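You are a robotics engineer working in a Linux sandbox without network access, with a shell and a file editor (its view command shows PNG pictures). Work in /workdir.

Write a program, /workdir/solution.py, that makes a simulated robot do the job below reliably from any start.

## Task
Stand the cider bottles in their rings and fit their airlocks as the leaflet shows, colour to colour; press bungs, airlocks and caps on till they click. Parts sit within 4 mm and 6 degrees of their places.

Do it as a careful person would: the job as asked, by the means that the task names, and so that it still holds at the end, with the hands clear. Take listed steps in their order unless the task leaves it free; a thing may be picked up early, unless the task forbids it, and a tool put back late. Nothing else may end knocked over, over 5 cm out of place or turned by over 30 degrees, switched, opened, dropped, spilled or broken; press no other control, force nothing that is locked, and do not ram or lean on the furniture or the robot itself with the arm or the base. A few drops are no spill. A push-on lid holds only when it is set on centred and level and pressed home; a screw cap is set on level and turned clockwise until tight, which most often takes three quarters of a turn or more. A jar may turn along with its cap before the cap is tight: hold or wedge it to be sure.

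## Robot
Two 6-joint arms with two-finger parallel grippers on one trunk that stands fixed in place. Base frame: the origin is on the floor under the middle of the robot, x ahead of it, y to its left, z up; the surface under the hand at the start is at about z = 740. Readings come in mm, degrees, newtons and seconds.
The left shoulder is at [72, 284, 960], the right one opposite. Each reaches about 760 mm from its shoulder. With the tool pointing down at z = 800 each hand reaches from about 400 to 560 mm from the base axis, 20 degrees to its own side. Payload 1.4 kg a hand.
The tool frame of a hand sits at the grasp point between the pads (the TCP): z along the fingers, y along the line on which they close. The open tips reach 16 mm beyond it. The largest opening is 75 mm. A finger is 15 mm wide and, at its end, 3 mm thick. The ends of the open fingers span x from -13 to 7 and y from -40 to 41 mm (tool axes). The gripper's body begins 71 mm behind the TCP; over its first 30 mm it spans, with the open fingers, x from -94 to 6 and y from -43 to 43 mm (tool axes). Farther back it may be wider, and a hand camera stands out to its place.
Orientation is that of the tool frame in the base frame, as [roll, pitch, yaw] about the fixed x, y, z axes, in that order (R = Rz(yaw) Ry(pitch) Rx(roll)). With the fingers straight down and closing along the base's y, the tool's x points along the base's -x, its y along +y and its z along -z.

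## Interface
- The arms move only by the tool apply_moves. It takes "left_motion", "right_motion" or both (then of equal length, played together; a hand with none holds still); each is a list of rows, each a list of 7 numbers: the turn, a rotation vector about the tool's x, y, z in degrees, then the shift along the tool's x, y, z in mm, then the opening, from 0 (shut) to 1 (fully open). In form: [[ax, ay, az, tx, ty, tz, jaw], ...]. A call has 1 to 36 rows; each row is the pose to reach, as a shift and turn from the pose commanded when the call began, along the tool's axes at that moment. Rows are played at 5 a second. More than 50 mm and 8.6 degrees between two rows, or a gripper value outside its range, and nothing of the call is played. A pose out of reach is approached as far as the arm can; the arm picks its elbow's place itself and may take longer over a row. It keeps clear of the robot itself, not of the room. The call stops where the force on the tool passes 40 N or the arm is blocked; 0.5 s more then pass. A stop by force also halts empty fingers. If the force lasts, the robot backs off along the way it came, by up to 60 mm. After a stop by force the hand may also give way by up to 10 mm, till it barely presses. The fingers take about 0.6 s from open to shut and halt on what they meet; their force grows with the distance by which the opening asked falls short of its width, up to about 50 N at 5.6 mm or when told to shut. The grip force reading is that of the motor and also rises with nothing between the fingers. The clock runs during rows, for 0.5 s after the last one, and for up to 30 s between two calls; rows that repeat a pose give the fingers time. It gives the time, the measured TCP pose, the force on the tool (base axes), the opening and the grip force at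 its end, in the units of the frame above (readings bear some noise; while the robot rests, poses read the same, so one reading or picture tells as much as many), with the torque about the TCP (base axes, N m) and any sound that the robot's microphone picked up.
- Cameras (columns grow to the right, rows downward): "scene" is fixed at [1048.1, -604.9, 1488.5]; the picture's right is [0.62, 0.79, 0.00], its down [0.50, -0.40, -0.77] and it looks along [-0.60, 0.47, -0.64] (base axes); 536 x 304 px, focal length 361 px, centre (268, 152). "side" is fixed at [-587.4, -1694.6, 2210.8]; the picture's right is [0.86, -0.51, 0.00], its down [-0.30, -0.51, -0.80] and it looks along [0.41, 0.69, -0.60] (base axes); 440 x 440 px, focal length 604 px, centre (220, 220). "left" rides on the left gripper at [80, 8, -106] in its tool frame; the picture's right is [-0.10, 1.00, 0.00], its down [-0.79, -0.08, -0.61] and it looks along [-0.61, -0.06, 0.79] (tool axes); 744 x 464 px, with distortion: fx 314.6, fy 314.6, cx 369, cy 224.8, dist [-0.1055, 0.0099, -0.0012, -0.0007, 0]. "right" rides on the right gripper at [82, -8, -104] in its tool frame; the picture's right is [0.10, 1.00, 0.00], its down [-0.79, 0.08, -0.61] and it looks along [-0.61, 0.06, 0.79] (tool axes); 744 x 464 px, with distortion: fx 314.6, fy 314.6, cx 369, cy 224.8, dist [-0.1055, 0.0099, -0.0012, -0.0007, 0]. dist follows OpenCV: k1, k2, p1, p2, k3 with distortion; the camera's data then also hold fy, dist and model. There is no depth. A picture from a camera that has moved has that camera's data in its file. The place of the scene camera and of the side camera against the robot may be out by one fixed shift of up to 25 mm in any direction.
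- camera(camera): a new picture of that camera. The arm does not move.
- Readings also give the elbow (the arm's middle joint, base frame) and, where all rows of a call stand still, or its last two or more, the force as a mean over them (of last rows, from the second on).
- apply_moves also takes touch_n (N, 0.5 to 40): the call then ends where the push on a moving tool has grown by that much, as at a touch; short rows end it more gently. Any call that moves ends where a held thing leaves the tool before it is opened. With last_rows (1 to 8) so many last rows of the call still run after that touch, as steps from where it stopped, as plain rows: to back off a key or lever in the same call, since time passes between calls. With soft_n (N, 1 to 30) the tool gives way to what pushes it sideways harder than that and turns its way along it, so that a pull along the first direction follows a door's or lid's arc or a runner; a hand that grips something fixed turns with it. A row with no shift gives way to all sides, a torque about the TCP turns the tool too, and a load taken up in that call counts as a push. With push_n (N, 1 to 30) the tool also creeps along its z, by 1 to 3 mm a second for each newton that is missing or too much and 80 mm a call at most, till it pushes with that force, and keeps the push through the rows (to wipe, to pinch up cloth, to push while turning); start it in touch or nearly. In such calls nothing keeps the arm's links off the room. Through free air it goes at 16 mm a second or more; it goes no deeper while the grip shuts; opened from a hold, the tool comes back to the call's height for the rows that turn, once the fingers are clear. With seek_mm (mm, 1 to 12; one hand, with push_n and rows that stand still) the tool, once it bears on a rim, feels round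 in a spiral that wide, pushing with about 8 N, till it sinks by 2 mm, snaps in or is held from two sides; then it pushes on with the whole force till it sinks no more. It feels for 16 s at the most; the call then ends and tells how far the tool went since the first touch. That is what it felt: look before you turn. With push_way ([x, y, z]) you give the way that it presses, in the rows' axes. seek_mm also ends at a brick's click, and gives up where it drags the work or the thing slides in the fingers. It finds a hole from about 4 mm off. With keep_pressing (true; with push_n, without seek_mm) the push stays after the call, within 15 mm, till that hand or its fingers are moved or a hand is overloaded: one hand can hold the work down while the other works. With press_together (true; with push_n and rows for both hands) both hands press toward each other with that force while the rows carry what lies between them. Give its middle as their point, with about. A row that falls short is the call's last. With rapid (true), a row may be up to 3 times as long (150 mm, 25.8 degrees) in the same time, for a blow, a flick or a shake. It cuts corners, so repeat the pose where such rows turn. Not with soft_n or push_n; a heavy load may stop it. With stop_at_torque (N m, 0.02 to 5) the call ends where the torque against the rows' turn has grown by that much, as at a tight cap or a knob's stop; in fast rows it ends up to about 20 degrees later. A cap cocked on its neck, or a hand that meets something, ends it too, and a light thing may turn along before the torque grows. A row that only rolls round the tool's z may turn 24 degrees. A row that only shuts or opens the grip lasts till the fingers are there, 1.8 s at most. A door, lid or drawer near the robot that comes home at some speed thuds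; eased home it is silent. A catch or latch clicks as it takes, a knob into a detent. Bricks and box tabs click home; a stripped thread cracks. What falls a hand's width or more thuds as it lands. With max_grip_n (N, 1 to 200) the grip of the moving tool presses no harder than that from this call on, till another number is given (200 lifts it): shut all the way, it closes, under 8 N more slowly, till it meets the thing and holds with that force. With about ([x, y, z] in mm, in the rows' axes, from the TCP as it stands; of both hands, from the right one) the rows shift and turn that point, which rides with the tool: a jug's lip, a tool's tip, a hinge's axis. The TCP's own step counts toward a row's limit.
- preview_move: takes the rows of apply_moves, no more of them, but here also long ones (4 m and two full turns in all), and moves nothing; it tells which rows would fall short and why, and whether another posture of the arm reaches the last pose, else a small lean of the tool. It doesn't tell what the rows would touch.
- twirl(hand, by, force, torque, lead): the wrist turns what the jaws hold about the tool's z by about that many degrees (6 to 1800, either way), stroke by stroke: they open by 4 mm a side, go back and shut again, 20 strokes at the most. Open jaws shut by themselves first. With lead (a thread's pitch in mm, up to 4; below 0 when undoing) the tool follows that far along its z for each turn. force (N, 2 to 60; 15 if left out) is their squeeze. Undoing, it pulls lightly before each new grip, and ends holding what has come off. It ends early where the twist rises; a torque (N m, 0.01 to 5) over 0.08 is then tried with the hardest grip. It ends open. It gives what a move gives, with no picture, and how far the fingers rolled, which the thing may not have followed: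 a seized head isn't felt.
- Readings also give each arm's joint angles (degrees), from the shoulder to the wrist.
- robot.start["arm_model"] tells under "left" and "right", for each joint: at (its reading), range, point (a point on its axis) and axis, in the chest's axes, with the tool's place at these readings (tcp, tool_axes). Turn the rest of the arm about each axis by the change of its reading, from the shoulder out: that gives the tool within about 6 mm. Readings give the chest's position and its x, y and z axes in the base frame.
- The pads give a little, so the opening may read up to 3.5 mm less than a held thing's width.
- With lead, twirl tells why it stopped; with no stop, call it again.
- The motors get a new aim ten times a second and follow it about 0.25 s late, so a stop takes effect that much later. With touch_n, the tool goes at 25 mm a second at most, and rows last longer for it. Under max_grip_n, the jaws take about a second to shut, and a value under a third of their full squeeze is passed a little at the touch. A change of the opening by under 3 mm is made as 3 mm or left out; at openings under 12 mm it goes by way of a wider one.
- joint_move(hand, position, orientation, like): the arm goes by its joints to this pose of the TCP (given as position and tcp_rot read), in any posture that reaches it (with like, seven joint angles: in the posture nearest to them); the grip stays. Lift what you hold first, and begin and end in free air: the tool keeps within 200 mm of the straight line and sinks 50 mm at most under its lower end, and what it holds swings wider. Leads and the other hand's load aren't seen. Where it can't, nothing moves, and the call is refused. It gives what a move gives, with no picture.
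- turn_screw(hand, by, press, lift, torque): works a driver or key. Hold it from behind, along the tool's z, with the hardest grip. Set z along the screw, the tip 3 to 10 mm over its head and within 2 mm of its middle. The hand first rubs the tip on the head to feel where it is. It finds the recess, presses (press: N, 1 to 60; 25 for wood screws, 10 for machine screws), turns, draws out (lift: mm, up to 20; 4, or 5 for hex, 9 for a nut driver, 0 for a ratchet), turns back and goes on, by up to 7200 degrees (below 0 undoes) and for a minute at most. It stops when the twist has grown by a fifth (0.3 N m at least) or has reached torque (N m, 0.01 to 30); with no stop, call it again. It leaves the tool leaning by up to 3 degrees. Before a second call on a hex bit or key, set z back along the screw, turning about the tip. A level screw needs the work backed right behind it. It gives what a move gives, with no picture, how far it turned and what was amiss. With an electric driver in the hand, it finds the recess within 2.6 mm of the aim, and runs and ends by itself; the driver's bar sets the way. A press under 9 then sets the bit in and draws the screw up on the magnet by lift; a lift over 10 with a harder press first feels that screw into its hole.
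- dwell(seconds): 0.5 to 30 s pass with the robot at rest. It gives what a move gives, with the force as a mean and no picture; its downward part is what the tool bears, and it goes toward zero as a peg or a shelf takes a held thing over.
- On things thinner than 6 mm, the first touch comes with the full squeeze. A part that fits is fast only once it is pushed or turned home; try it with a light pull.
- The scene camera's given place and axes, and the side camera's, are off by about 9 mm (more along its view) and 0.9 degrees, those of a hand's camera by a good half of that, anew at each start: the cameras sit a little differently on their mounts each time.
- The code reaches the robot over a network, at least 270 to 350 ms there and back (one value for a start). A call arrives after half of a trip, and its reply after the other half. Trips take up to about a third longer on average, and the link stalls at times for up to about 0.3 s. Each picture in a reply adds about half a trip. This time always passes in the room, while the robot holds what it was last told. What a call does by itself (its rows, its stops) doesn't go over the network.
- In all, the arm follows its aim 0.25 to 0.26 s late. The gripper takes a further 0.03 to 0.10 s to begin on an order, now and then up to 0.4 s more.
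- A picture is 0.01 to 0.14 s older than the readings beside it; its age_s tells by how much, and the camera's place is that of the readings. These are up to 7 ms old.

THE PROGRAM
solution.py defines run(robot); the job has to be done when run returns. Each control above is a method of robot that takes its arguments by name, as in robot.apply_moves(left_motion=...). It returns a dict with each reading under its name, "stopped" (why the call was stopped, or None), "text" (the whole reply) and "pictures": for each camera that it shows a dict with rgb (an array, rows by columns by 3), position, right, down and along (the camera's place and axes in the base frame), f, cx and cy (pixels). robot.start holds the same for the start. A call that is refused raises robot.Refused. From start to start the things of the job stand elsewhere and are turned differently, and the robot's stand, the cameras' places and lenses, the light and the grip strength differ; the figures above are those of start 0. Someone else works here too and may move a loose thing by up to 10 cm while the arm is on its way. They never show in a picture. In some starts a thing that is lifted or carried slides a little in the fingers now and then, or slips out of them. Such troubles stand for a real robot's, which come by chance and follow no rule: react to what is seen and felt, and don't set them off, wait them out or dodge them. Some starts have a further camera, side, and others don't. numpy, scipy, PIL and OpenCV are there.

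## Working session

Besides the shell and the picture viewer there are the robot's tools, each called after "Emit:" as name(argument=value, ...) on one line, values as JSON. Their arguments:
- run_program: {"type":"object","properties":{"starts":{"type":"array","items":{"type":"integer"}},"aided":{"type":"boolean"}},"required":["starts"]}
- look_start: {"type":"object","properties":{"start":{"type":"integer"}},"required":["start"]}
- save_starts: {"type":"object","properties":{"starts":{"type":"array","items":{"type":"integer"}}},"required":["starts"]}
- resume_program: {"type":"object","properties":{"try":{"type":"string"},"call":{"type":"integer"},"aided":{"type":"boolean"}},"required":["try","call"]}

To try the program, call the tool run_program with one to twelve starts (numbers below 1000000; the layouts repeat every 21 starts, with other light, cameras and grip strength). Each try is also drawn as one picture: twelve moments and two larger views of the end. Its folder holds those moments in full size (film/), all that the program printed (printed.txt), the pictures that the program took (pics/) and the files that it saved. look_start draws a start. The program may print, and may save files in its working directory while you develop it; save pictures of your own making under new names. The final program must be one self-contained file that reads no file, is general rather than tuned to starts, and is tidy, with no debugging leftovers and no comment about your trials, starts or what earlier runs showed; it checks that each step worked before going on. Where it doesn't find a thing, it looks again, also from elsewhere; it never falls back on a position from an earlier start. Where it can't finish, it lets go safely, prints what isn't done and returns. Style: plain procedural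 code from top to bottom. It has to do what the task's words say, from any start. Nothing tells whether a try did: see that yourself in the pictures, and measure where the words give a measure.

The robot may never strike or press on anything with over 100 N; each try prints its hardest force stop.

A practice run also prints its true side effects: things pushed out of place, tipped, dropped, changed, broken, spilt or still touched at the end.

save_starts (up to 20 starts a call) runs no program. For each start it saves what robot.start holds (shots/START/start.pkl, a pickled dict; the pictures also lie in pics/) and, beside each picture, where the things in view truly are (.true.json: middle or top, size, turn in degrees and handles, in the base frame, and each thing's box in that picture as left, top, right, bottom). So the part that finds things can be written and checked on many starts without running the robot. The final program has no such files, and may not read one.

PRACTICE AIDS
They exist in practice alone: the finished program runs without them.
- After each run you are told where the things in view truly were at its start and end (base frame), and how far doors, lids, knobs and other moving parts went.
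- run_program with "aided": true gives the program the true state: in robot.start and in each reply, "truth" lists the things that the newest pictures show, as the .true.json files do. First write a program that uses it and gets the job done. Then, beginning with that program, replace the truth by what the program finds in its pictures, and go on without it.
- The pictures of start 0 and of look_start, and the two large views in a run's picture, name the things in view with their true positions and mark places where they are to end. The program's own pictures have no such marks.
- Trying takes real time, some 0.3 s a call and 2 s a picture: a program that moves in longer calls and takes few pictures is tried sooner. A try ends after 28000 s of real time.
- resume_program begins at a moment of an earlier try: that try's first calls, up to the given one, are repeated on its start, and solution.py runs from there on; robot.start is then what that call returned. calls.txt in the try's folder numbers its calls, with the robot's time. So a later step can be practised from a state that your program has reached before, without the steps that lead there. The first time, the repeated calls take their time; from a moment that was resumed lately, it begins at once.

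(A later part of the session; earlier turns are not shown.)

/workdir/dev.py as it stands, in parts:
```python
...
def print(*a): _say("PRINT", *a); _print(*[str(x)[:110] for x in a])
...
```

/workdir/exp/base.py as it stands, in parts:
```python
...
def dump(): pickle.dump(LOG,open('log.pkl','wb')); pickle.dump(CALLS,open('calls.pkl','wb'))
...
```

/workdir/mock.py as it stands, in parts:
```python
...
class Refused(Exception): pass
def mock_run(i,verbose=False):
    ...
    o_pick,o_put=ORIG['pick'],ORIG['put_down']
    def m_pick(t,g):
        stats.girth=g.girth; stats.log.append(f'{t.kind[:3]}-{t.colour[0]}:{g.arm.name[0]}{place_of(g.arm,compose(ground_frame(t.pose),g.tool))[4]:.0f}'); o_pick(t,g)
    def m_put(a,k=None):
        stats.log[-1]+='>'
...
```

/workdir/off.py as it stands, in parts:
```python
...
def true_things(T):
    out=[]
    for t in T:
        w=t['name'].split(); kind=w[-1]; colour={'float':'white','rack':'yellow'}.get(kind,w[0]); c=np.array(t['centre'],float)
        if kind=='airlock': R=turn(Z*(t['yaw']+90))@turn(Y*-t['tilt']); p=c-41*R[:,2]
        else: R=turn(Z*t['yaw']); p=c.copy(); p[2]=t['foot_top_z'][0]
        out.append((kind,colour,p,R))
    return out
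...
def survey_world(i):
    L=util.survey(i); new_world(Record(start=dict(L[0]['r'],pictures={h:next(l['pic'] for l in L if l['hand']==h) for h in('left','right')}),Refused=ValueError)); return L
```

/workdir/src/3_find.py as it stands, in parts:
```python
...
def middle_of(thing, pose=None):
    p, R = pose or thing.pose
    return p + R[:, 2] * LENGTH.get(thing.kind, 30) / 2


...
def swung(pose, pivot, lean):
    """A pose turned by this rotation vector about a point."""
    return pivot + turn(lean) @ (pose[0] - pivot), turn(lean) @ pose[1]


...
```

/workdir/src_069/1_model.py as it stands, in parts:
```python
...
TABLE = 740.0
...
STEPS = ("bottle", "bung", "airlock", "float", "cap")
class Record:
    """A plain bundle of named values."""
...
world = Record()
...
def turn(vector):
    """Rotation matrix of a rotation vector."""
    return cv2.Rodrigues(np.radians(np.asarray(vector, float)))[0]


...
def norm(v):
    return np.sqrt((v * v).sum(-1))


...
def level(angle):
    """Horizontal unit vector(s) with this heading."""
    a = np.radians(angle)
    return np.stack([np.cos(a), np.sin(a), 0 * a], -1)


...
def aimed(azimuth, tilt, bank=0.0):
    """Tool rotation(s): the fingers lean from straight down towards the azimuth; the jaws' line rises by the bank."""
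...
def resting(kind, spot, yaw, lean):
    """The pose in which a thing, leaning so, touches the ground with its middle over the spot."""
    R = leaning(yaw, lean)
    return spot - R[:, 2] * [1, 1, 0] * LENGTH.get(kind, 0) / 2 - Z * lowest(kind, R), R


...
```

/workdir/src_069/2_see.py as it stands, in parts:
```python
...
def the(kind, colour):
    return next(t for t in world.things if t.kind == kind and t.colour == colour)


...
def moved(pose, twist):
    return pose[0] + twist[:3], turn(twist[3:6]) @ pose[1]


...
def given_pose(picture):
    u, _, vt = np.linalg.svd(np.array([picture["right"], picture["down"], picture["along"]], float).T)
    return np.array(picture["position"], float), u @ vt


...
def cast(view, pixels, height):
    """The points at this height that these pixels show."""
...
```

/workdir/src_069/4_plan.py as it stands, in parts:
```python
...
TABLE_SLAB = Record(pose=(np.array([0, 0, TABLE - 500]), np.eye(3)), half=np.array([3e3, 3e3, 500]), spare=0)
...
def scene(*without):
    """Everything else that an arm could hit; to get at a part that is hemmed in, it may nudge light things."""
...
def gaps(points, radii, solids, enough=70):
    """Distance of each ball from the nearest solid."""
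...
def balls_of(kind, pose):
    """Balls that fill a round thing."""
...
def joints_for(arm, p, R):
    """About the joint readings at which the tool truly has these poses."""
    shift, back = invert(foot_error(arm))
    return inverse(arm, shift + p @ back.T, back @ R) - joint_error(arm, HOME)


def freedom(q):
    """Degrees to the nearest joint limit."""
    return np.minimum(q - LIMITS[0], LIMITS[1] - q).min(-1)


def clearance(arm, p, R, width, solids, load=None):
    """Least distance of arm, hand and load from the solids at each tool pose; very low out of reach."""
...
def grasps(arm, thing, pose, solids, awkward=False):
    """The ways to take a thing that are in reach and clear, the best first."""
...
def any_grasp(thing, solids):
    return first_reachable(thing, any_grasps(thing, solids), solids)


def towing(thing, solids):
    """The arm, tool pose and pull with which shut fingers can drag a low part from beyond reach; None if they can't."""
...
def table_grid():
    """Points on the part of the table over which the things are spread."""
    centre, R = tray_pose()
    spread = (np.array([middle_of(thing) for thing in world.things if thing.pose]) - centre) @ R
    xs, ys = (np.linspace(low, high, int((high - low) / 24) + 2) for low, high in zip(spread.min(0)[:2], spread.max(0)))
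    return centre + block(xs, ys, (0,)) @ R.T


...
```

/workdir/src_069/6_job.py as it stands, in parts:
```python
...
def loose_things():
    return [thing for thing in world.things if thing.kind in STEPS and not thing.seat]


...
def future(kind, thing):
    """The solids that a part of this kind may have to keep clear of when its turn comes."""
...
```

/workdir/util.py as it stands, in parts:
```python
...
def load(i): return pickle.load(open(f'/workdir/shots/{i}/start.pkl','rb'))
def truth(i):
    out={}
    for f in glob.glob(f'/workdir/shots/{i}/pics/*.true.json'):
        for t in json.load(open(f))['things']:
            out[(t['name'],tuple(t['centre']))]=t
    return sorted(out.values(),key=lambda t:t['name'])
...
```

View /workdir/view/a.png

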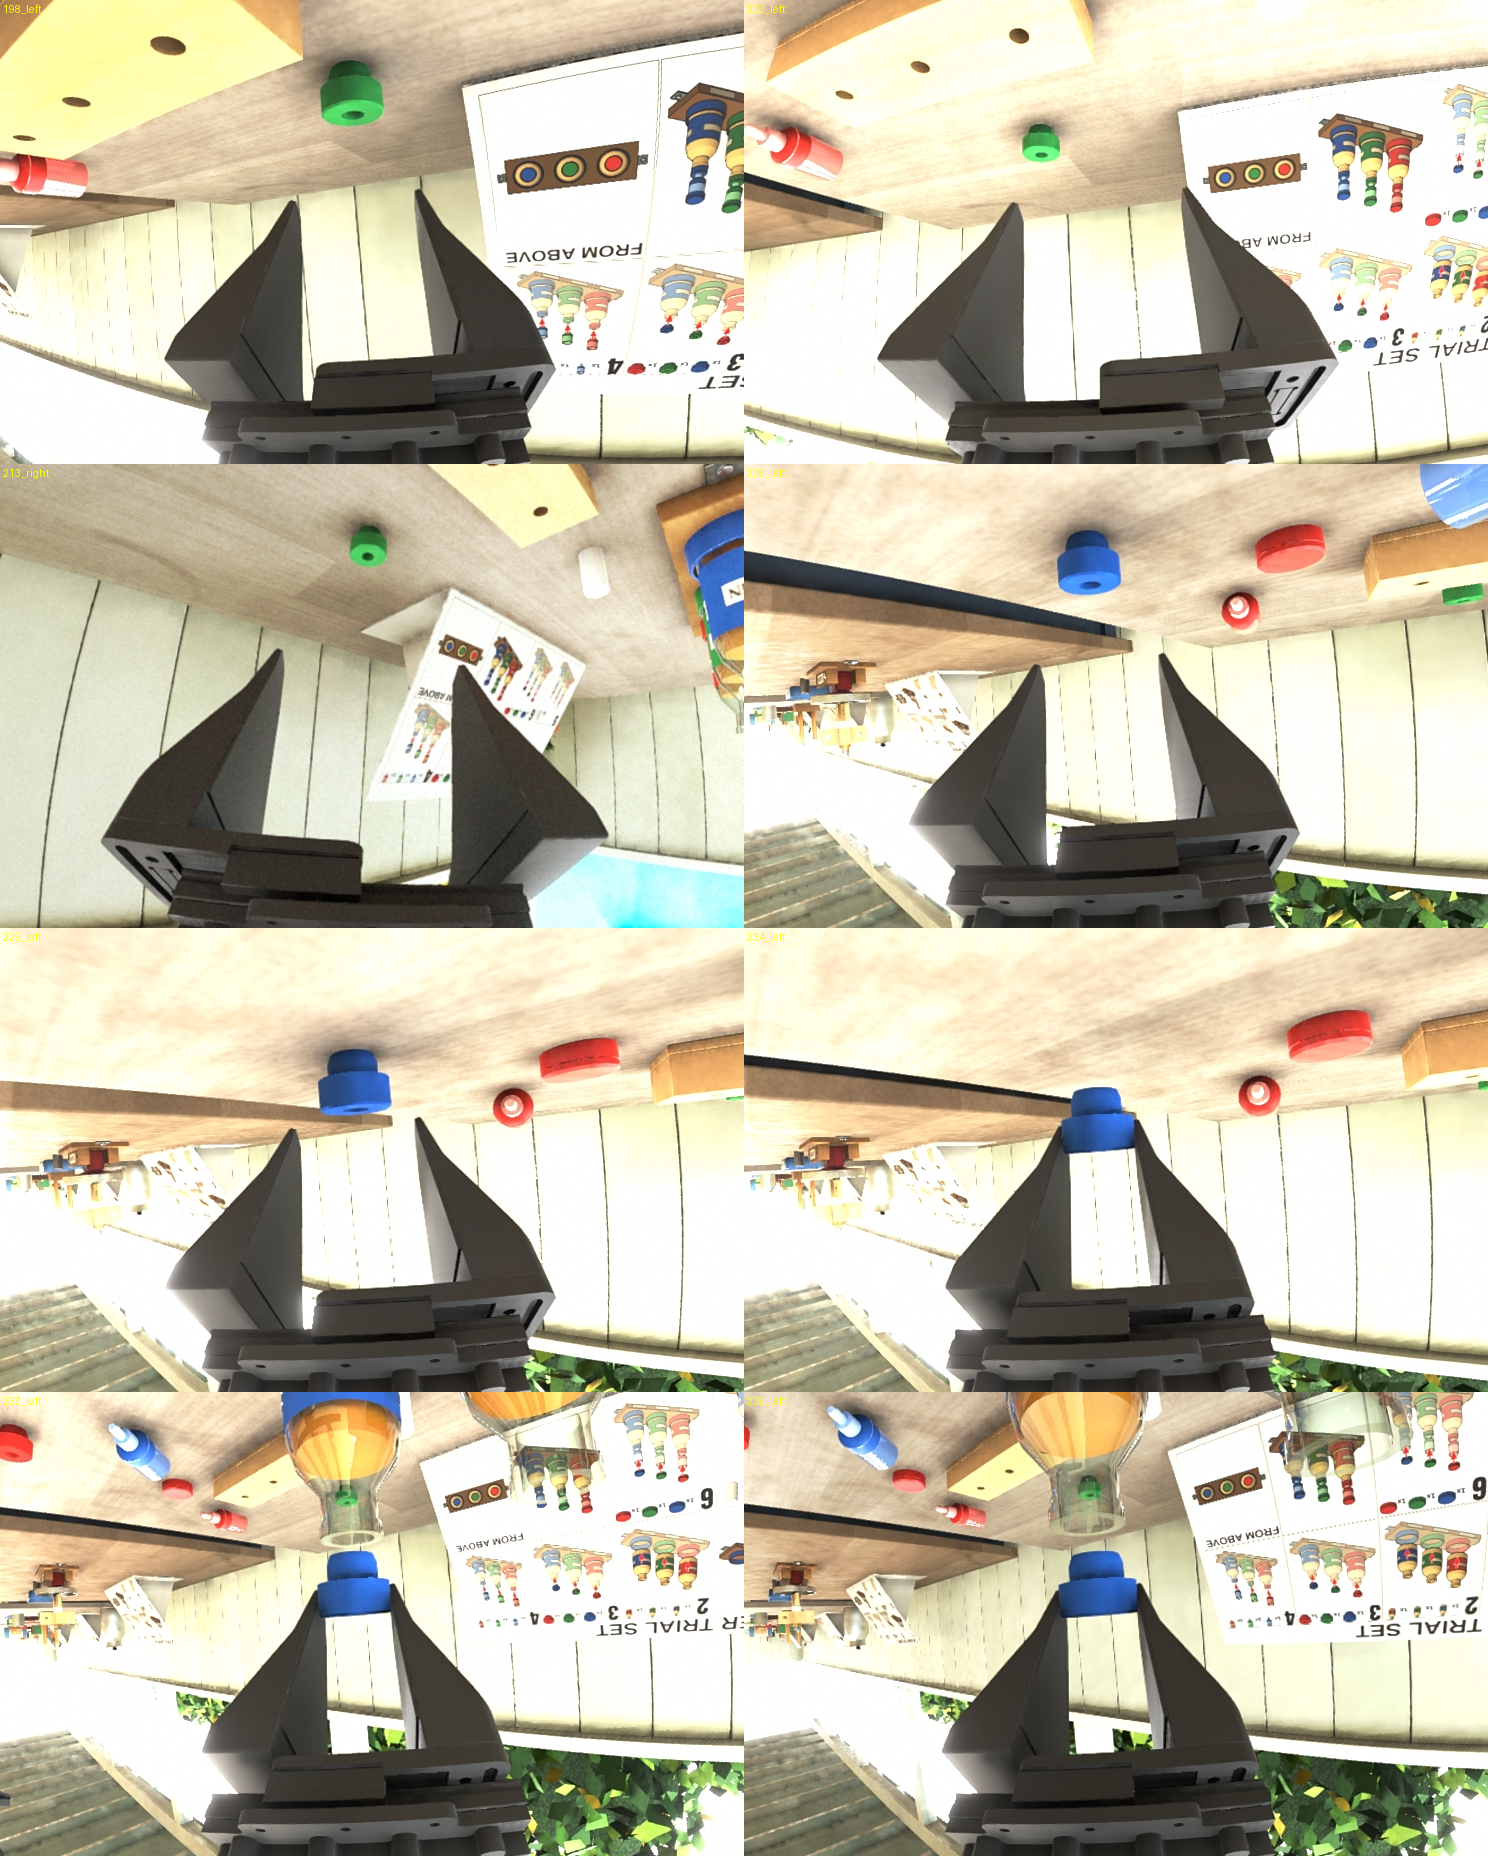

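```bash
cd /workdir && cat > t94.py <<'EOF'
from off import *
import json
d='runs/069_start860891/pics/'
for f in sorted(glob.glob(d+'*.png')):
    if 'scene' in f or 'side' in f: continue
    n=int(f.split('/')[-1][:3])
    if n>420: break
    J=json.load(open(f[:-4]+'.json')); rgb=cv2.imread(f)[...,::-1].astype(np.float32)
    v=Record(lens=J,camera=given_pose(J)); r,g,b=cv2.split(rgb)
    m=((g-np.maximum(r,b))/(g+20)>0.25).astype(np.uint8)
    k,lab,st,ce=cv2.connectedComponentsWithStats(m)
    for j in range(1,k):
        if st[j,4]>80:
            p=cast(v,ce[j],TABLE+16)[0]
            if norm(p[:2]-[710,70])<90 and v.camera[0][2]>800: print(f.split('/')[-1],p.round(),st[j,4],v.camera[0].round())
EOF
python t94.py
```

```text
000_left.png [675.  57. 756.] 308 [ 243.  234. 1079.]
001_left.png [675.  57. 756.] 306 [ 243.  234. 1079.]
012_left.png [679.  60. 756.] 287 [ 194.  178. 1130.]
015_left.png [699.  69. 756.] 469 [ 295.  111. 1121.]
017_left.png [680.  73. 756.] 401 [ 359.  254. 1121.]
020_left.png [663.  70. 756.] 572 [ 321.  411. 1125.]
023_left.png [677.  65. 756.] 292 [ 368.  398. 1094.]
026_left.png [676.  70. 756.] 505 [ 309.  114. 1096.]
032_right.png [758. 106. 756.] 220 [ 224. -308. 1130.]
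037_right.png [745. 108. 756.] 318 [ 298. -114. 1121.]
040_right.png [749. 109. 756.] 323 [ 360. -257. 1120.]
045_right.png [735.  95. 756.] 196 [ 368. -399. 1094.]
048_right.png [763. 120. 756.] 627 [ 310. -117. 1095.]
053_left.png [690.  75. 756.] 2980 [524. 134. 852.]
055_left.png [686.  80. 756.] 3515 [537. 138. 809.]
060_left.png [691.  79. 756.] 4082 [547. 142. 824.]
074_left.png [687.  79. 756.] 1464 [517. 263. 898.]
076_left.png [687.  82. 756.] 1701 [529. 262. 854.]
081_left.png [690.  79. 756.] 1789 [536. 262. 866.]
093_left.png [684.  71. 756.] 1062 [476. 345. 932.]
096_left.png [684.  72. 756.] 1221 [481. 345. 889.]
101_left.png [686.  68. 756.] 1230 [485. 343. 898.]
126_left.png [693.  68. 756.] 156 [351. 248. 971.]
134_left.png [690.  77. 756.] 154 [381. 240. 939.]
139_left.png [683.  65. 756.] 219 [358. 245. 954.]
154_left.png [661.  83. 756.] 624 [343. 375. 973.]
157_left.png [664.  82. 756.] 757 [374. 382. 973.]
163_left.png [661.  88. 756.] 788 [376. 381. 939.]
167_left.png [658.  86. 756.] 687 [353. 376. 954.]
181_left.png [679.  68. 756.] 243 [344. 313. 969.]
183_left.png [682.  77. 756.] 277 [374. 311. 970.]
198_left.png [699.  79. 756.] 3246 [556. 146. 837.]
203_left.png [730.   8. 756.] 1112 [503. 126. 898.]
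208_right.png [772.  32. 756.] 1346 [509. -87. 953.]
211_right.png [776.  32. 756.] 1201 [495. -54. 953.]
213_right.png [777.  34. 756.] 1188 [ 532. -135.  952.]
215_right.png [776.  32. 756.] 1207 [496. -54. 954.]
217_right.png [774.  31. 756.] 1206 [495. -54. 953.]
220_right.png [775.  33. 756.] 1199 [ 534. -136.  952.]
222_right.png [778.  33. 756.] 1211 [496. -54. 952.]
237_left.png [712.  14. 756.] 304 [367. 303. 950.]
239_left.png [718.  11. 756.] 331 [393. 288. 949.]
246_left.png [715.   3. 756.] 113 [395. 284. 923.]
251_left.png [718.  -3. 756.] 408 [ 404.  236. 1039.]
266_left.png [739. -14. 756.] 881 [312.   6. 912.]
278_left.png [704.   2. 756.] 485 [ 361.  377. 1027.]
280_left.png [705.   4. 756.] 546 [ 390.  386. 1024.]
285_left.png [700.   5. 756.] 568 [ 390.  384. 1006.]
288_left.png [706.   3. 756.] 543 [ 387.  384. 1020.]
292_left.png [705.   3. 756.] 567 [390. 385. 996.]
297_left.png [710.  -7. 756.] 533 [ 402.  388. 1041.]
313_right.png [777.  33. 756.] 1218 [497. -54. 955.]
315_right.png [775.  34. 756.] 1216 [ 536. -135.  953.]
319_left.png [741.  21. 756.] 3075 [688. 152. 845.]
325_left.png [723.  11. 756.] 4591 [662. 115. 847.]
327_left.png [725.  18. 756.] 3826 [684. 137. 847.]
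332_left.png [713.  29. 756.] 3242 [661. 145. 846.]
336_left.png [714.  19. 756.] 3151 [542.  25. 826.]
```

```bash
cd /workdir && cat > moves.py <<'EOF'
import sys,glob,pickle,numpy as np,os
out=[]
for d in sorted(glob.glob('runs/0*/log.pkl')):
    if d[5:8]<'020': continue
    try: start,LOG=pickle.load(open(d,'rb'))
    except Exception as e: continue
    last={}; ok=0
    for n,(k,r) in enumerate(LOG):
        T=r.get('truth') or []
        hands=[np.array(r[h+'_position']) for h in('left','right') if h+'_position' in r]
        shut=[r[h+'_gripper_width'] for h in('left','right') if h+'_position' in r]
        for key in list(last):
            c=last[key][0]
            if any(np.linalg.norm(h-c)<(75 if 'bottle' in key else 45) for h in hands): del last[key]
        for t in T:
            nm=t['name']
            if 'float' in nm or 'leaflet' in nm or 'tray' in nm: continue
            c=np.array(t['centre'],float)
            if c[2]>(813 if 'bottle' in nm else 775): last.pop(nm,None); continue
            if nm in last and 15<np.linalg.norm(c-last[nm][0])<130:
                c0=last[nm][0]; f=lambda c:min(np.hypot(c[0]-60,c[1]-300),np.hypot(c[0]-60,c[1]+300))
                print(d[5:-8],n,nm,c0[:2],c[:2],'d%.0f'%np.linalg.norm(c-c0),'reach %.0f->%.0f'%(f(c0),f(c)),'yaw',last[nm][1],t['yaw'],'tilt',t['tilt'],flush=True)
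            last[nm]=(c,t['yaw'])
EOF
time python moves.py > moves.txt; wc -l moves.txt; sort -t'>' -k2 -n moves.txt | tail -40
```

```text
128 moves.txt
038_start21619 164 red airlock [645. 102.] [612.  94.] d34 reach 618->589 yaw -4.0 -173.0 tilt 90
040_start87463 219 green airlock cap [513.  52.] [580.  24.] d73 reach 516->589 yaw 76.0 73.0 tilt 0
037_start834820 333 blue airlock [641. 153.] [630. 139.] d18 reach 599->592 yaw 68.0 -155.0 tilt 90
041_start286069 317 blue airlock [642. 153.] [647. 211.] d58 reach 600->594 yaw 104.0 -172.0 tilt 91
038_start221352 476 red airlock [ 570. -104.] [628. -96.] d59 reach 546->604 yaw -97.0 -82.0 tilt 90
066_start919717 41 red bung [576. -28.] [614. -52.] d45 reach 583->607 yaw -114.0 -115.0 tilt 0
045_start459617 49 blue trial bottle [579. 191.] [656. 178.] d78 reach 530->608 yaw -3.0 175.0 tilt 90
046_start915081 294 red airlock [ 652. -178.] [ 659. -196.] d19 reach 604->608 yaw -95.0 -80.0 tilt 91
028_start212 64 red airlock [635. 155.] [652. 152.] d17 reach 593->610 yaw -158.0 -9.0 tilt 91
045_start679834 77 green trial bottle [621. 196.] [672. 227.] d60 reach 571->616 yaw -136.0 -125.0 tilt 90
025_start136 166 red airlock [629. 103.] [645. 102.] d16 reach 602->618 yaw -27.0 -3.0 tilt 91
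032_start262 165 red airlock [629. 103.] [645. 102.] d16 reach 602->618 yaw -27.0 -4.0 tilt 91
034_start325 208 red airlock [629. 103.] [645. 102.] d16 reach 602->618 yaw -27.0 -3.0 tilt 91
038_start21619 161 red airlock [629. 103.] [645. 102.] d16 reach 602->618 yaw -27.0 -4.0 tilt 91
041_start608905 230 red airlock [629. 103.] [645. 102.] d16 reach 602->618 yaw -27.0 -3.0 tilt 91
046_start978274 230 red airlock [629. 103.] [645. 102.] d16 reach 602->618 yaw -27.0 -3.0 tilt 91
055_start1060 163 red airlock [629. 103.] [645. 102.] d16 reach 602->618 yaw -27.0 -3.0 tilt 91
067_start913384 163 red airlock [629. 103.] [645. 102.] d16 reach 602->618 yaw -27.0 -3.0 tilt 91
045_start134717 97 red trial bottle [666. 398.] [681. 348.] d52 reach 614->623 yaw 107.0 107.0 tilt 90
028_start222 360 red airlock [ 570. -104.] [650. -97.] d80 reach 546->624 yaw -97.0 -83.0 tilt 90
061_start511269 554 blue airlock cap [666. -63.] [620. -24.] d60 reach 651->624 yaw -104.0 -108.0 tilt 0
046_start210105 603 blue airlock [ 685. -118.] [663. -91.] d35 reach 651->638 yaw -52.0 129.0 tilt 91
025_start133 251 green airlock [612.  -4.] [640. -17.] d31 reach 626->645 yaw -26.0 -25.0 tilt 90
046_start210105 601 blue airlock [ 599. -146.] [ 693. -149.] d94 reach 561->651 yaw -10.0 -74.0 tilt 90
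046_start210105 602 blue airlock [ 693. -149.] [ 685. -118.] d32 reach 651->651 yaw -74.0 -52.0 tilt 90
054_start477050 278 red airlock [684. 112.] [705. 178.] d69 reach 652->656 yaw -55.0 -42.0 tilt 90
028_start211 281 green bung [ 713. -136.] [ 706. -156.] d21 reach 673->662 yaw -87.0 -107.0 tilt 90
027_start60 50 red airlock cap [ 737. -100.] [ 696. -110.] d42 reach 706->664 yaw -10.0 -12.0 tilt 0
039_start564393 41 red airlock cap [748. -91.] [ 712. -163.] d80 reach 719->666 yaw -9.0 -14.0 tilt 0
027_start43 40 green bung [ 728. -132.] [ 711. -132.] d17 reach 689->672 yaw -27.0 -37.0 tilt 63
027_start22 41 green bung [ 728. -132.] [ 715. -142.] d16 reach 689->674 yaw -27.0 -53.0 tilt 63
027_start39 40 red airlock cap [748. -91.] [707. -99.] d42 reach 719->678 yaw -9.0 -7.0 tilt 0
038_start221352 145 green airlock [ 726. -391.] [ 730. -408.] d17 reach 672->679 yaw -78.0 -79.0 tilt 91
028_start211 138 green bung [ 736. -132.] [ 720. -135.] d16 reach 697->680 yaw -52.0 -77.0 tilt 63
031_start253 188 blue bung [ 694. -278.] [ 739. -236.] d62 reach 634->682 yaw -174.0 -176.0 tilt 0
067_start655585 118 blue bung [688. -75.] [ 729. -168.] d102 reach 667->682 yaw 176.0 175.0 tilt 0
030_start228 674 red airlock cap [757. -96.] [ 725. -103.] d33 reach 726->694 yaw -52.0 -52.0 tilt 0
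038_start71681 368 red airlock [737. 400.] [757. 411.] d24 reach 684->706 yaw 103.0 101.0 tilt 91
028_start223 299 green airlock [ 689. -276.] [ 760. -204.] d101 reach 629->707 yaw -145.0 -76.0 tilt 91
046_start915081 295 blue airlock [711. -23.] [745. -13.] d35 reach 707->743 yaw 14.0 -165.0 tilt 91
real	1m18.611s
user	0m35.399s
sys	0m6.930s
```

```bash
cd /workdir && export OMP_NUM_THREADS=1 && cat > t95.py <<'EOF'
from off import *
def setup(i):
    survey_world(i); arms,things,cov,leaf=pickle.load(open(f'/workdir/maps/{i}.pkl','rb'))
    for a,b in zip(world.arms,arms): a.errors=b.errors
    for a,b in zip(world.things,things): a.pose=b.pose
    for k,c,p,R in true_things(util.truth(i)):
        if k in('cap','bottle') and the(k,c).pose is None: the(k,c).pose=(p,R)
    world.leaflet=leaf; world.table=table_grid()
if __name__=='__main__':
  for i in map(int,sys.argv[1:]):
    setup(i); rng=np.random.default_rng(i); N=12
    for t in world.things:
        if t.kind not in STEPS or not t.pose: continue
        p0=t.pose; reach=lambda t:min(norm((middle_of(t)-a.base)[:2]) for a in world.arms)
        if reach(t)<590: print('R',i,t.kind,t.colour,'near',N); continue
        for _ in range(N):
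            for _ in range(50):
                d=rng.uniform(40,100)*level(rng.uniform(0,360)); t.pose=swung(moved(p0,np.r_[d,0*X]),middle_of(t,p0)+d,Z*rng.uniform(-15,15))
                B=balls_of(t.kind,t.pose)
                if gaps(B[:,:3],B[:,3],scene(t)[1:]).min()>3: break
            how='none'
            if reach(t)<660: how='near'
            else:
              for f in (1,3,6,10,15):
                t.failures=f; S=future(t.kind,t) if t.kind!='bottle' else scene(*[o for o in world.things if o.kind in STEPS])
                if f==1 and any_grasp(t,S): how='grasp'; break
                if towing(t,S): how=f'tow{f}'; break
            t.failures=0
            print('R',i,t.kind,t.colour,how,1,middle_of(t).round()[:2],round(reach(t)),flush=True)
        t.pose=p0
EOF
(python t95.py 0 1 2 3 4 5 6 7 8 9 10 > /tmp/m1.txt 2>&1 &  python t95.py 11 12 13 14 15 16 17 18 19 20 > /tmp/m2.txt 2>&1; wait); cat /tmp/m1.txt /tmp/m2.txt | awk '/^R/{n[$5]+=$6} END{for(k in n) print k,n[k]}'; grep -h "none\|tow[36]\|tow1[05]" /tmp/m1.txt /tmp/m2.txt
```

```text
Still running in the background as job /tmp/bash_jobs.1000/fafd1cd715b1 (pid 32288).
```

```bash
cat /tmp/bash_jobs.1000/fafd1cd715b1/stdout | head -90; cat /tmp/bash_jobs.1000/fafd1cd715b1/stderr | head
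```

```text
none 122
tow3 3
near 3344
grasp 255
tow1 56
R 0 float white none 1 [ 759. -340.] 700
R 0 float white none 1 [ 762. -362.] 705
R 0 float white none 1 [ 779. -365.] 722
R 0 float white none 1 [ 790. -338.] 731
R 1 bung green none 1 [762. -57.] 743
R 1 bung green none 1 [783. -71.] 758
R 1 cap blue none 1 [711.   9.] 713
R 1 cap blue none 1 [755. -87.] 727
R 2 bottle red none 1 [715. 617.] 728
R 2 float white none 1 [751. 187.] 700
R 2 float white none 1 [742. 171.] 694
R 3 cap blue none 1 [709.  16.] 708
R 3 airlock blue tow3 1 [ 792. -140.] 750
R 4 cap red none 1 [822. 146.] 778
R 4 float white none 1 [788. 326.] 728
R 4 float white none 1 [795. 317.] 735
R 4 float white none 1 [791. 367.] 734
R 5 bung red none 1 [784. -64.] 762
R 5 bung red none 1 [792. -65.] 769
R 5 bung red none 1 [796. -94.] 764
R 5 bung red none 1 [805. -53.] 785
R 5 bung red none 1 [813. -82.] 784
R 5 float white none 1 [ 771. -159.] 724
R 5 float white none 1 [727. -44.] 715
R 6 bottle blue none 1 [778. 349.] 720
R 6 float white none 1 [734.   5.] 736
R 6 float white none 1 [711.  26.] 707
R 6 float white none 1 [768. -56.] 749
R 8 airlock red none 1 [691.  89.] 666
R 8 airlock red none 1 [713. 114.] 679
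R 8 float white none 1 [738.  -3.] 741
R 8 float white none 1 [760.  -2.] 761
R 8 float white none 1 [750.  94.] 720
R 8 float white none 1 [741.  67.] 719
R 8 float white none 1 [731. 130.] 692
R 8 float white none 1 [710. 104.] 679
R 9 bung blue none 1 [722.  40.] 712
R 9 bung blue none 1 [761.  45.] 746
R 9 bung blue none 1 [757.  58.] 738
R 9 float white none 1 [752. -80.] 726
R 9 float white none 1 [748. -62.] 728
R 9 float white none 1 [704.  13.] 705
R 9 float white none 1 [750.   1.] 752
R 9 float white none 1 [752.  39.] 739
R 11 bung red none 1 [ 824. -262.] 765
R 11 bung red none 1 [ 839. -326.] 780
R 11 cap blue none 1 [ 732. -120.] 696
R 12 bung green none 1 [ 815. -367.] 758
R 12 bung green none 1 [ 823. -296.] 763
R 12 bung green none 1 [ 854. -348.] 796
R 12 bung green none 1 [ 848. -394.] 794
R 12 float white none 1 [ 772. -141.] 729
R 12 float white none 1 [ 748. -176.] 699
R 12 float white none 1 [ 760. -222.] 705
R 12 float white none 1 [ 802. -120.] 763
R 13 bottle green none 1 [802. 326.] 742
R 13 bottle green none 1 [795. 425.] 745
R 13 bottle green none 1 [822. 400.] 769
R 13 bottle green none 1 [831. 387.] 776
R 13 bottle green none 1 [830. 395.] 775
R 13 bottle green none 1 [820. 383.] 764
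R 13 airlock blue tow3 1 [ 771. -121.] 734
R 13 float white none 1 [760.  33.] 749
R 13 float white none 1 [772. -72.] 747
R 13 float white none 1 [744.  76.] 720
R 13 float white none 1 [704.  49.] 691
R 13 float white none 1 [771.   7.] 769
R 14 cap blue none 1 [728. 317.] 668
R 14 cap blue none 1 [729. 317.] 669
R 14 cap blue none 1 [737. 344.] 679
R 14 cap blue none 1 [740. 335.] 681
R 14 cap blue none 1 [741. 324.] 682
R 14 airlock red tow3 1 [723.  76.] 700
R 15 bottle green none 1 [725.  10.] 725
R 15 float white none 1 [725. -74.] 702
R 15 float white none 1 [738. -87.] 711
R 15 float white none 1 [717. -47.] 704
R 15 float white none 1 [747. -35.] 737
R 15 float white none 1 [730. -74.] 707
R 16 cap green none 1 [704.  17.] 704
R 16 cap green none 1 [724.  38.] 714
R 16 cap green none 1 [686.  77.] 665
R 16 airlock blue none 1 [705. 157.] 660
R 16 airlock blue none 1 [703. 139.] 663
R 16 airlock blue none 1 [725. 187.] 674
```

```bash
cd /workdir && export OMP_NUM_THREADS=1 && tail -40 /tmp/bash_jobs.1000/fafd1cd715b1/stdout; cat > t96.py <<'EOF'
from t95 import *
setup(0); arm=world.arms[0]
for kind in STEPS:
    t=[x for x in world.things if x.kind==kind][0]; t.failures=3; res={}
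    for d in range(670,830,5):
        t.pose=resting(kind,arm.base*[1,1,0]+[d,0,TABLE],0,90*(kind=='airlock'))
        if grasps(arm,t,t.pose,[TABLE_SLAB],True): res['grasp']=d
        if d>700 and towing(t,[TABLE_SLAB]): res['tow']=d
    print(kind,res,flush=True)
# raw reach of the fingertips
for h in (5,14,26,35,44,100,131):
  for roll in (0,20,30,45,60,90):
    best=(0,0)
    for tilt in range(40,92,2):
        R=aimed(0,tilt)@turn(Z*roll); d=np.arange(600,830,2.); tip=arm.base*[1,1,0]+np.outer(d,X)+Z*(TABLE+h); p=tip-R[:,2]*14; RR=np.repeat(R[None],len(d),0)
        ok=(freedom(joints_for(arm,p,RR))>1)&(clearance(arm,p,RR,0 if h<20 else 40,[TABLE_SLAB])>1)
        if ok.any(): best=max(best,(d[ok].max(),tilt))
    print(h,roll,best,end=' | ')
  print()
EOF
python t96.py
```

```text
R 16 float white none 1 [740.  -9.] 739
R 16 float white none 1 [710. -38.] 701
R 16 float white none 1 [739. -67.] 718
R 16 float white none 1 [710. -33.] 702
R 16 float white none 1 [ 724. -105.] 692
R 16 float white none 1 [757. -31.] 747
R 16 float white none 1 [746. -72.] 723
R 16 float white none 1 [732. -49.] 718
R 17 bung green none 1 [768.  73.] 743
R 17 cap blue none 1 [726. 196.] 674
R 17 cap blue none 1 [741. 173.] 693
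R 17 cap blue none 1 [730. 172.] 682
R 17 float white none 1 [728. 182.] 679
R 17 float white none 1 [736. 273.] 677
R 17 float white none 1 [743. 203.] 690
R 17 float white none 1 [749. 246.] 691
R 17 float white none 1 [723. 298.] 663
R 18 cap red none 1 [793. -98.] 760
R 18 cap red none 1 [ 821. -150.] 776
R 18 cap red none 1 [ 795. -133.] 754
R 18 cap red none 1 [815. -27.] 803
R 18 cap red none 1 [808. -30.] 795
R 18 cap green none 1 [675.  33.] 671
R 18 float white none 1 [752. -43.] 738
R 19 bottle green none 1 [677. 681.] 725
R 19 airlock green none 1 [774. -34.] 762
R 19 airlock green none 1 [798. -19.] 790
R 19 airlock green none 1 [780.  -8.] 776
R 19 airlock green none 1 [763. -16.] 758
R 19 airlock green none 1 [816. -33.] 802
R 19 float white none 1 [740. 143.] 698
R 19 float white none 1 [744. 149.] 701
R 19 float white none 1 [751. 201.] 699
R 20 float white none 1 [657. -15.] 661
R 20 float white none 1 [688.   8.] 693
R 20 float white none 1 [668. -28.] 666
R 20 float white none 1 [748. -41.] 735
R 20 float white none 1 [711. -20.] 709
R 20 float white none 1 [700.  18.] 700
R 20 float white none 1 [713. -13.] 713
bottle {'grasp': 720}
bung {'grasp': 730, 'tow': 770}
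airlock {'grasp': 765, 'tow': 770}
float {'grasp': 730}
cap {'grasp': 720, 'tow': 765}
5 0 (0, 0) | 5 20 (0, 0) | 5 30 (0, 0) | 5 45 (0, 0) | 5 60 (0, 0) | 5 90 (np.float64(760.0), 64) | 
14 0 (np.float64(722.0), 54) | 14 20 (np.float64(724.0), 54) | 14 30 (np.float64(730.0), 56) | 14 45 (np.float64(744.0), 60) | 14 60 (np.float64(758.0), 66) | 14 90 (np.float64(766.0), 68) | 
26 0 (np.float64(734.0), 58) | 26 20 (np.float64(742.0), 60) | 26 30 (np.float64(748.0), 62) | 26 45 (np.float64(758.0), 66) | 26 60 (np.float64(768.0), 72) | 26 90 (np.float64(772.0), 76) | 
35 0 (np.float64(746.0), 62) | 35 20 (np.float64(746.0), 62) | 35 30 (np.float64(752.0), 64) | 35 45 (np.float64(762.0), 68) | 35 60 (np.float64(774.0), 76) | 35 90 (np.float64(774.0), 80) | 
44 0 (np.float64(756.0), 66) | 44 20 (np.float64(756.0), 66) | 44 30 (np.float64(762.0), 68) | 44 45 (np.float64(770.0), 72) | 44 60 (np.float64(778.0), 80) | 44 90 (np.float64(776.0), 80) | 
100 0 (np.float64(792.0), 88) | 100 20 (np.float64(792.0), 88) | 100 30 (np.float64(790.0), 90) | 100 45 (np.float64(790.0), 90) | 100 60 (np.float64(788.0), 90) | 100 90 (np.float64(786.0), 86) | 
131 0 (np.float64(796.0), 90) | 131 20 (np.float64(794.0), 90) | 131 30 (np.float64(794.0), 90) | 131 45 (np.float64(794.0), 90) | 131 60 (np.float64(792.0), 90) | 131 90 (np.float64(790.0), 88) | 
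```

```bash
cd /workdir && export OMP_NUM_THREADS=1 && mkdir -p snaps && python - <<'EOF'
s=open('mock.py').read()
s=s.replace("    def m_pick(t,g):\n","    def m_pick(t,g):\n        if os.environ.get('SNAP'): stats.n=getattr(stats,'n',0)+1; pickle.dump(({k:v for k,v in vars(world).items() if k!='robot'},world.things.index(t)),open(f'/workdir/snaps/{i}_{stats.n}.pkl','wb'))\n")
open('mock.py','w').write(s)
EOF
(SNAP=1 python mock.py 0 1 2 3 4 5 6 7 8 9 10 > /tmp/m1.txt 2>&1 &  SNAP=1 python mock.py 11 12 13 14 15 16 17 18 19 20 > /tmp/m2.txt 2>&1; wait); cat /tmp/m1.txt /tmp/m2.txt | cut -c1-330; ls snaps | wc -l
```

```text
Still running in the background as job /tmp/bash_jobs.1000/cf009fc32305 (pid 32374).
```

```bash
cd /workdir && export OMP_NUM_THREADS=1; cat /tmp/bash_jobs.1000/cf009fc32305/stdout | cut -c1-260; cat > t97.py <<'EOF'
from off import *
import os
survey_world(0)
def load(f):
    W,k=pickle.load(open(f,'rb')); vars(world).update(W); return world.things[k]
reach=lambda t:min(norm((middle_of(t)-a.base)[:2]) for a in world.arms)
def how(t):
    loose=[o for o in loose_things() if o.pose]
    for f in (1,4,10):
        t.failures=f; S=scene(*loose)
        if f==1 and any_grasp(t,S): return 'grasp'
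        if towing(t,S): return f'tow{f}'
    return 'none'
if __name__=='__main__':
  for i in map(int,sys.argv[1:]):
    for f in sorted(glob.glob(f'snaps/{i}_*.pkl')):
        t=load(f); p0=t.pose; N=12; rng=np.random.default_rng(list(map(int,f[6:-4].split('_'))))
        if reach(t)<520: print('R',f,t.kind,t.colour,'near',N); continue
        for j in range(N):
            for _ in range(50):
                d=rng.uniform(40,100)*level(rng.uniform(0,360)); t.pose=swung(moved(p0,np.r_[d,0*X]),middle_of(t,p0)+d,Z*rng.uniform(-15,15))
                B=balls_of(t.kind,t.pose)
                if gaps(B[:,:3],B[:,3],scene(t)[1:]).min()>3: break
            h=how(t); t.failures=0
            if h not in('grasp','tow1'): pickle.dump(({k:v for k,v in vars(world).items() if k!='robot'},world.things.index(t)),open(f'hard/{f[6:-4]}_{j}.pkl','wb'))
            print('R',f,t.kind,t.colour,h,1,j,middle_of(t).round()[:2],round(reach(t)),'stacks',sum(len(b.stack) for b in world.things if b.kind=='bottle' and b.fitted),flush=True)
EOF
mkdir -p hard; (python t97.py 0 1 2 3 4 5 6 7 8 9 10 > /tmp/m1.txt 2>&1 &  python t97.py 11 12 13 14 15 16 17 18 19 20 > /tmp/m2.txt 2>&1; wait) > /dev/null 2>&1 &
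sleep 570; tail -n1 /tmp/m1.txt /tmp/m2.txt
```

```text
L0 bot-g:r42 bot-b:l46 bot-r:r36 bun-b:r16 bun-g:r20 bun-r:l36 air-b:r24> air-b:r-24 air-g:r12> air-g:r-24 air-r:r16> air-r:l-24 flo-w:r48 flo-w:r32 flo-w:r28 cap-g:r28 cap-b:r28 cap-r:r40 OK | 393c 2560r 114p 43s
L1 bun-r:l32> TOWbung[ 76.  20. -51.][-48. -12.  -0.] bot-g:l36 bot-b:l36 bot-r:l36 bun-r:l16 bun-g:r42 bun-b:r40 air-r:r16> air-r:l-24 air-g:r-16 air-b:r16> air-b:l-24 flo-w:l56 flo-w:l50 flo-w:l36 cap-b:r46 cap-r:l24 cap-g:l44 OK | 403c 2597r 116p 58s
L2 cap-b:l24> flo-w:l16> flo-w:l42> bot-r:l44 bot-b:l36 bot-g:l32 bun-r:l52 bun-b:l28 bun-g:l28 air-r:l28> air-r:l-24 air-g:r16> air-g:l-16 air-b:l44> air-b:l-12 flo-w:l24 flo-w:l24 flo-w:l24 cap-b:l24 cap-r:l24 cap-g:l24 OK | 428c 2524r 126p 78s
L3 bot-g:l36 bot-b:l36 bot-r:l32 bun-r:r42> bun-r:l16 bun-g:r40 bun-b:l28 air-b:r38> air-b:l-24 air-g:r50> air-g:l-24 air-r:r16> air-r:l-24 flo-w:l24 flo-w:r50 flo-w:r38 cap-b:r42 cap-r:r16> cap-r:l24 cap-g:l28 OK | 421c 2722r 122p 85s
L4 bot-r:l36 bot-g:l32 bot-b:l32 bun-r:l20 bun-g:l16 bun-b:l16 air-b:l20> air-b:l-24 air-g:l16> air-g:l-24 air-r:l-16 flo-w:l42 flo-w:l16 flo-w:l0> flo-w:l16 cap-r:l52 cap-b:l16 cap-g:l16 OK | 399c 2370r 114p 77s
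L5 air-g:l16> bot-g:l36 bot-r:l36 bot-b:l36 flo-w:r50> bun-r:r56> bun-r:l16 bun-g:l40 bun-b:l16 air-g:l-16 air-r:r32> air-r:l-16 air-b:l32> air-b:l-24 flo-w:l20 flo-w:l24 flo-w:l24 cap-r:r16> cap-r:l20 cap-g:l24 cap-b:l24 OK | 436c 2723r 126p 111s
L6 flo-w:r48> bot-b:l42 bot-g:l36 bot-r:l32 bun-g:r24 bun-r:r36 bun-b:r16 air-b:r36> air-b:r-16 air-r:r28> air-r:l-24 air-g:r-24 flo-w:l28 flo-w:l44 flo-w:r28 cap-r:r44 cap-g:r32 cap-b:r24 OK | 396c 2459r 114p 57s
L7 bot-b:l36 bot-g:l36 bot-r:l32 bun-b:r40> bun-b:l16 bun-g:l56 bun-r:l16 air-g:r38> air-g:l-12 air-b:l32> air-b:l-20 air-r:r16> air-r:l-24 flo-w:l46 flo-w:l20 flo-w:l42 cap-r:r20> cap-r:l20 cap-b:l20 cap-g:l20 OK | 427c 2670r 122p 88s
L8 air-r:l38> flo-w:l54> bot-r:l36 bot-b:l36 bot-g:l36 bun-g:l56 bun-b:r44 bun-r:r16> bun-r:l16 air-r:l-16 air-g:r50> air-g:l-24 air-b:r24> air-b:r16> air-b:l-12 flo-w:l28 flo-w:l28 flo-w:l42 cap-b:r46 cap-g:l28 cap-r:l28 OK | 436c 2751r 126p 91s
L9 bot-g:l36 bot-b:r36 bot-r:l32 bun-b:l56 bun-g:r40 bun-r:r16> bun-r:l16 air-g:r40> air-g:l-24 air-r:r16> air-r:l-16 air-b:r-24 flo-w:r56> flo-w:l28 flo-w:r50 flo-w:l40 cap-g:l28 cap-r:l52 cap-b:l36 OK | 416c 2652r 118p 54s
L10 bot-g:l36 bot-b:l36 bot-r:l36 bun-r:l44 bun-g:l32 bun-b:l24 air-r:l52> air-r:l-24 air-g:l4> air-g:l-24 air-b:l16> air-b:l-20 flo-w:l24 flo-w:l20 flo-w:l20 cap-b:l36 cap-r:l24 cap-g:l20 OK | 392c 2351r 114p 54s
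L11 bot-b:l42> bot-g:l38 bot-r:l36 bot-b:r36 bun-r:r50 bun-g:r32 bun-b:r24 air-g:r20> air-g:r-24 air-r:r-16 air-b:r-16 flo-w:r50 flo-w:r40 flo-w:r32 cap-b:r36 cap-g:r36 cap-r:l40 OK | 379c 2311r 110p 35s
L12 air-b:l32> bot-r:l36 bot-g:l36 bot-b:l32 bun-g:r56> bun-g:l20 bun-r:r16> bun-r:l16 bun-b:r28 air-b:l-16 air-g:r52> air-g:l-24 air-r:r24> air-r:l-24 flo-w:r48> flo-w:l24 flo-w:l28 flo-w:l38 cap-g:r46 cap-r:l40 cap-b:l36 OK | 438c 2836r 126p 101s
L13 bot-g:l56 bot-b:l36 bot-r:l36 bun-b:r24 bun-g:l32 bun-r:l20 air-b:r44> air-b:r-24 air-g:r36> air-g:l-24 air-r:r16> air-r:l-12 flo-w:r52> flo-w:l24 flo-w:r48 flo-w:r36 cap-b:r32 cap-r:l28 cap-g:r42 OK | 410c 2678r 118p 51s
L14 cap-b:l32> bot-b:l36 bot-r:l36 bot-g:l36 bun-r:l52 bun-g:l32 bun-b:l16 air-r:l40> air-r:l-20 air-g:r16> air-g:l-24 air-b:l16> air-b:l-24 flo-w:l20 flo-w:l36 flo-w:l24 cap-b:l24 cap-g:l20 cap-r:l20 OK | 402c 2344r 118p 83s
L15 bot-g:r40 bot-b:r50 bot-r:l36 bun-r:r40 bun-g:r28 bun-b:r16 air-r:r20> air-r:l-24 air-g:r16> air-g:r-20 air-b:r16> air-b:r-24 flo-w:r54 flo-w:r38 flo-w:r24 cap-g:r28 cap-b:r24 cap-r:l32 OK | 390c 2327r 114p 52s
L16 cap-g:l36> cap-b:l24> air-g:l32> air-b:l48> bot-b:l36 bot-g:l36 bot-r:l36 bun-r:r16> bun-r:l16 bun-g:l36 bun-b:l20 air-g:l-12 air-b:l-24 air-r:l16> air-r:l-24 flo-w:r50> flo-w:l28 flo-w:r20> flo-w:l28 flo-w:l32 cap-g:l28 cap-b:l28 cap-r:l28 OK | 449c 2754r
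L17 cap-b:l42> flo-w:l32> flo-w:l16> bot-b:l36 bot-r:l36 bot-g:l36 bun-g:l52 bun-b:l52 bun-r:l16 air-r:r28> air-r:l-20 air-b:l20> air-b:l-16 air-g:l-24 flo-w:l28 flo-w:l28 flo-w:l46 cap-b:l28 cap-r:l46 cap-g:l24 OK | 412c 2421r 122p 71s
L18 TOWcap[-73.  21.  53.][-42.  27.   0.] cap-g:r28> air-g:l32> bot-g:l36 bot-b:r36 bot-r:l36 bun-b:r28 bun-r:r16> bun-r:l16 bun-g:r38 air-g:r-24 air-r:r16> air-r:l-24 air-b:r-24 flo-w:r40> flo-w:l28 flo-w:l38 flo-w:l40 cap-g:l28 cap-r:r52> cap-r:l28 cap-b:r3
L19 cap-r:l16> flo-w:l36> bot-g:l44 bot-r:l36 bot-b:l36 bun-g:r32> bun-g:l16 bun-r:l40 bun-b:l16 air-g:r52> air-g:l-24 air-r:l16> air-r:l-16 air-b:r16> air-b:l-24 flo-w:l24 flo-w:l28 flo-w:r16> flo-w:l24 cap-r:l28 cap-g:l24 cap-b:l24 OK | 440c 2656r 130p 71s
L20 bot-b:l38 bot-r:l36 bot-g:r36 bun-g:r44 bun-r:r40 bun-b:r20 air-r:r16> air-r:l-16 air-g:r16> air-g:l-24 air-b:r16> air-b:r-24 flo-w:r56 flo-w:l54 flo-w:r32 cap-b:r28 cap-r:l28 cap-g:r36 OK | 398c 2545r 114p 54s
410
==> /tmp/m1.txt <==
R snaps/10_9.pkl airlock green near 12

==> /tmp/m2.txt <==
R snaps/20_9.pkl airlock green near 12
```

```bash
cd /workdir; cat /tmp/m1.txt /tmp/m2.txt | awk '/^R/{n[$5]+=$6} END{for(k in n) print k,n[k]}'; grep -h "none\|tow4\|tow10" /tmp/m1.txt /tmp/m2.txt | awk '{print $3,$5}' | sort | uniq -c; grep -h "none" /tmp/m1.txt /tmp/m2.txt | cut -c9- | sed 's/.pkl//; s/ none 1//' | sort -k2,2 -s | paste - - | column -t -s$'\t'
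```

```text
none 98
tow4 3
near 3432
grasp 1324
tow1 63
      4 airlock none
      3 airlock tow4
      9 bottle none
     14 bung none
      7 cap none
     64 float none
bash: column: command not found
```

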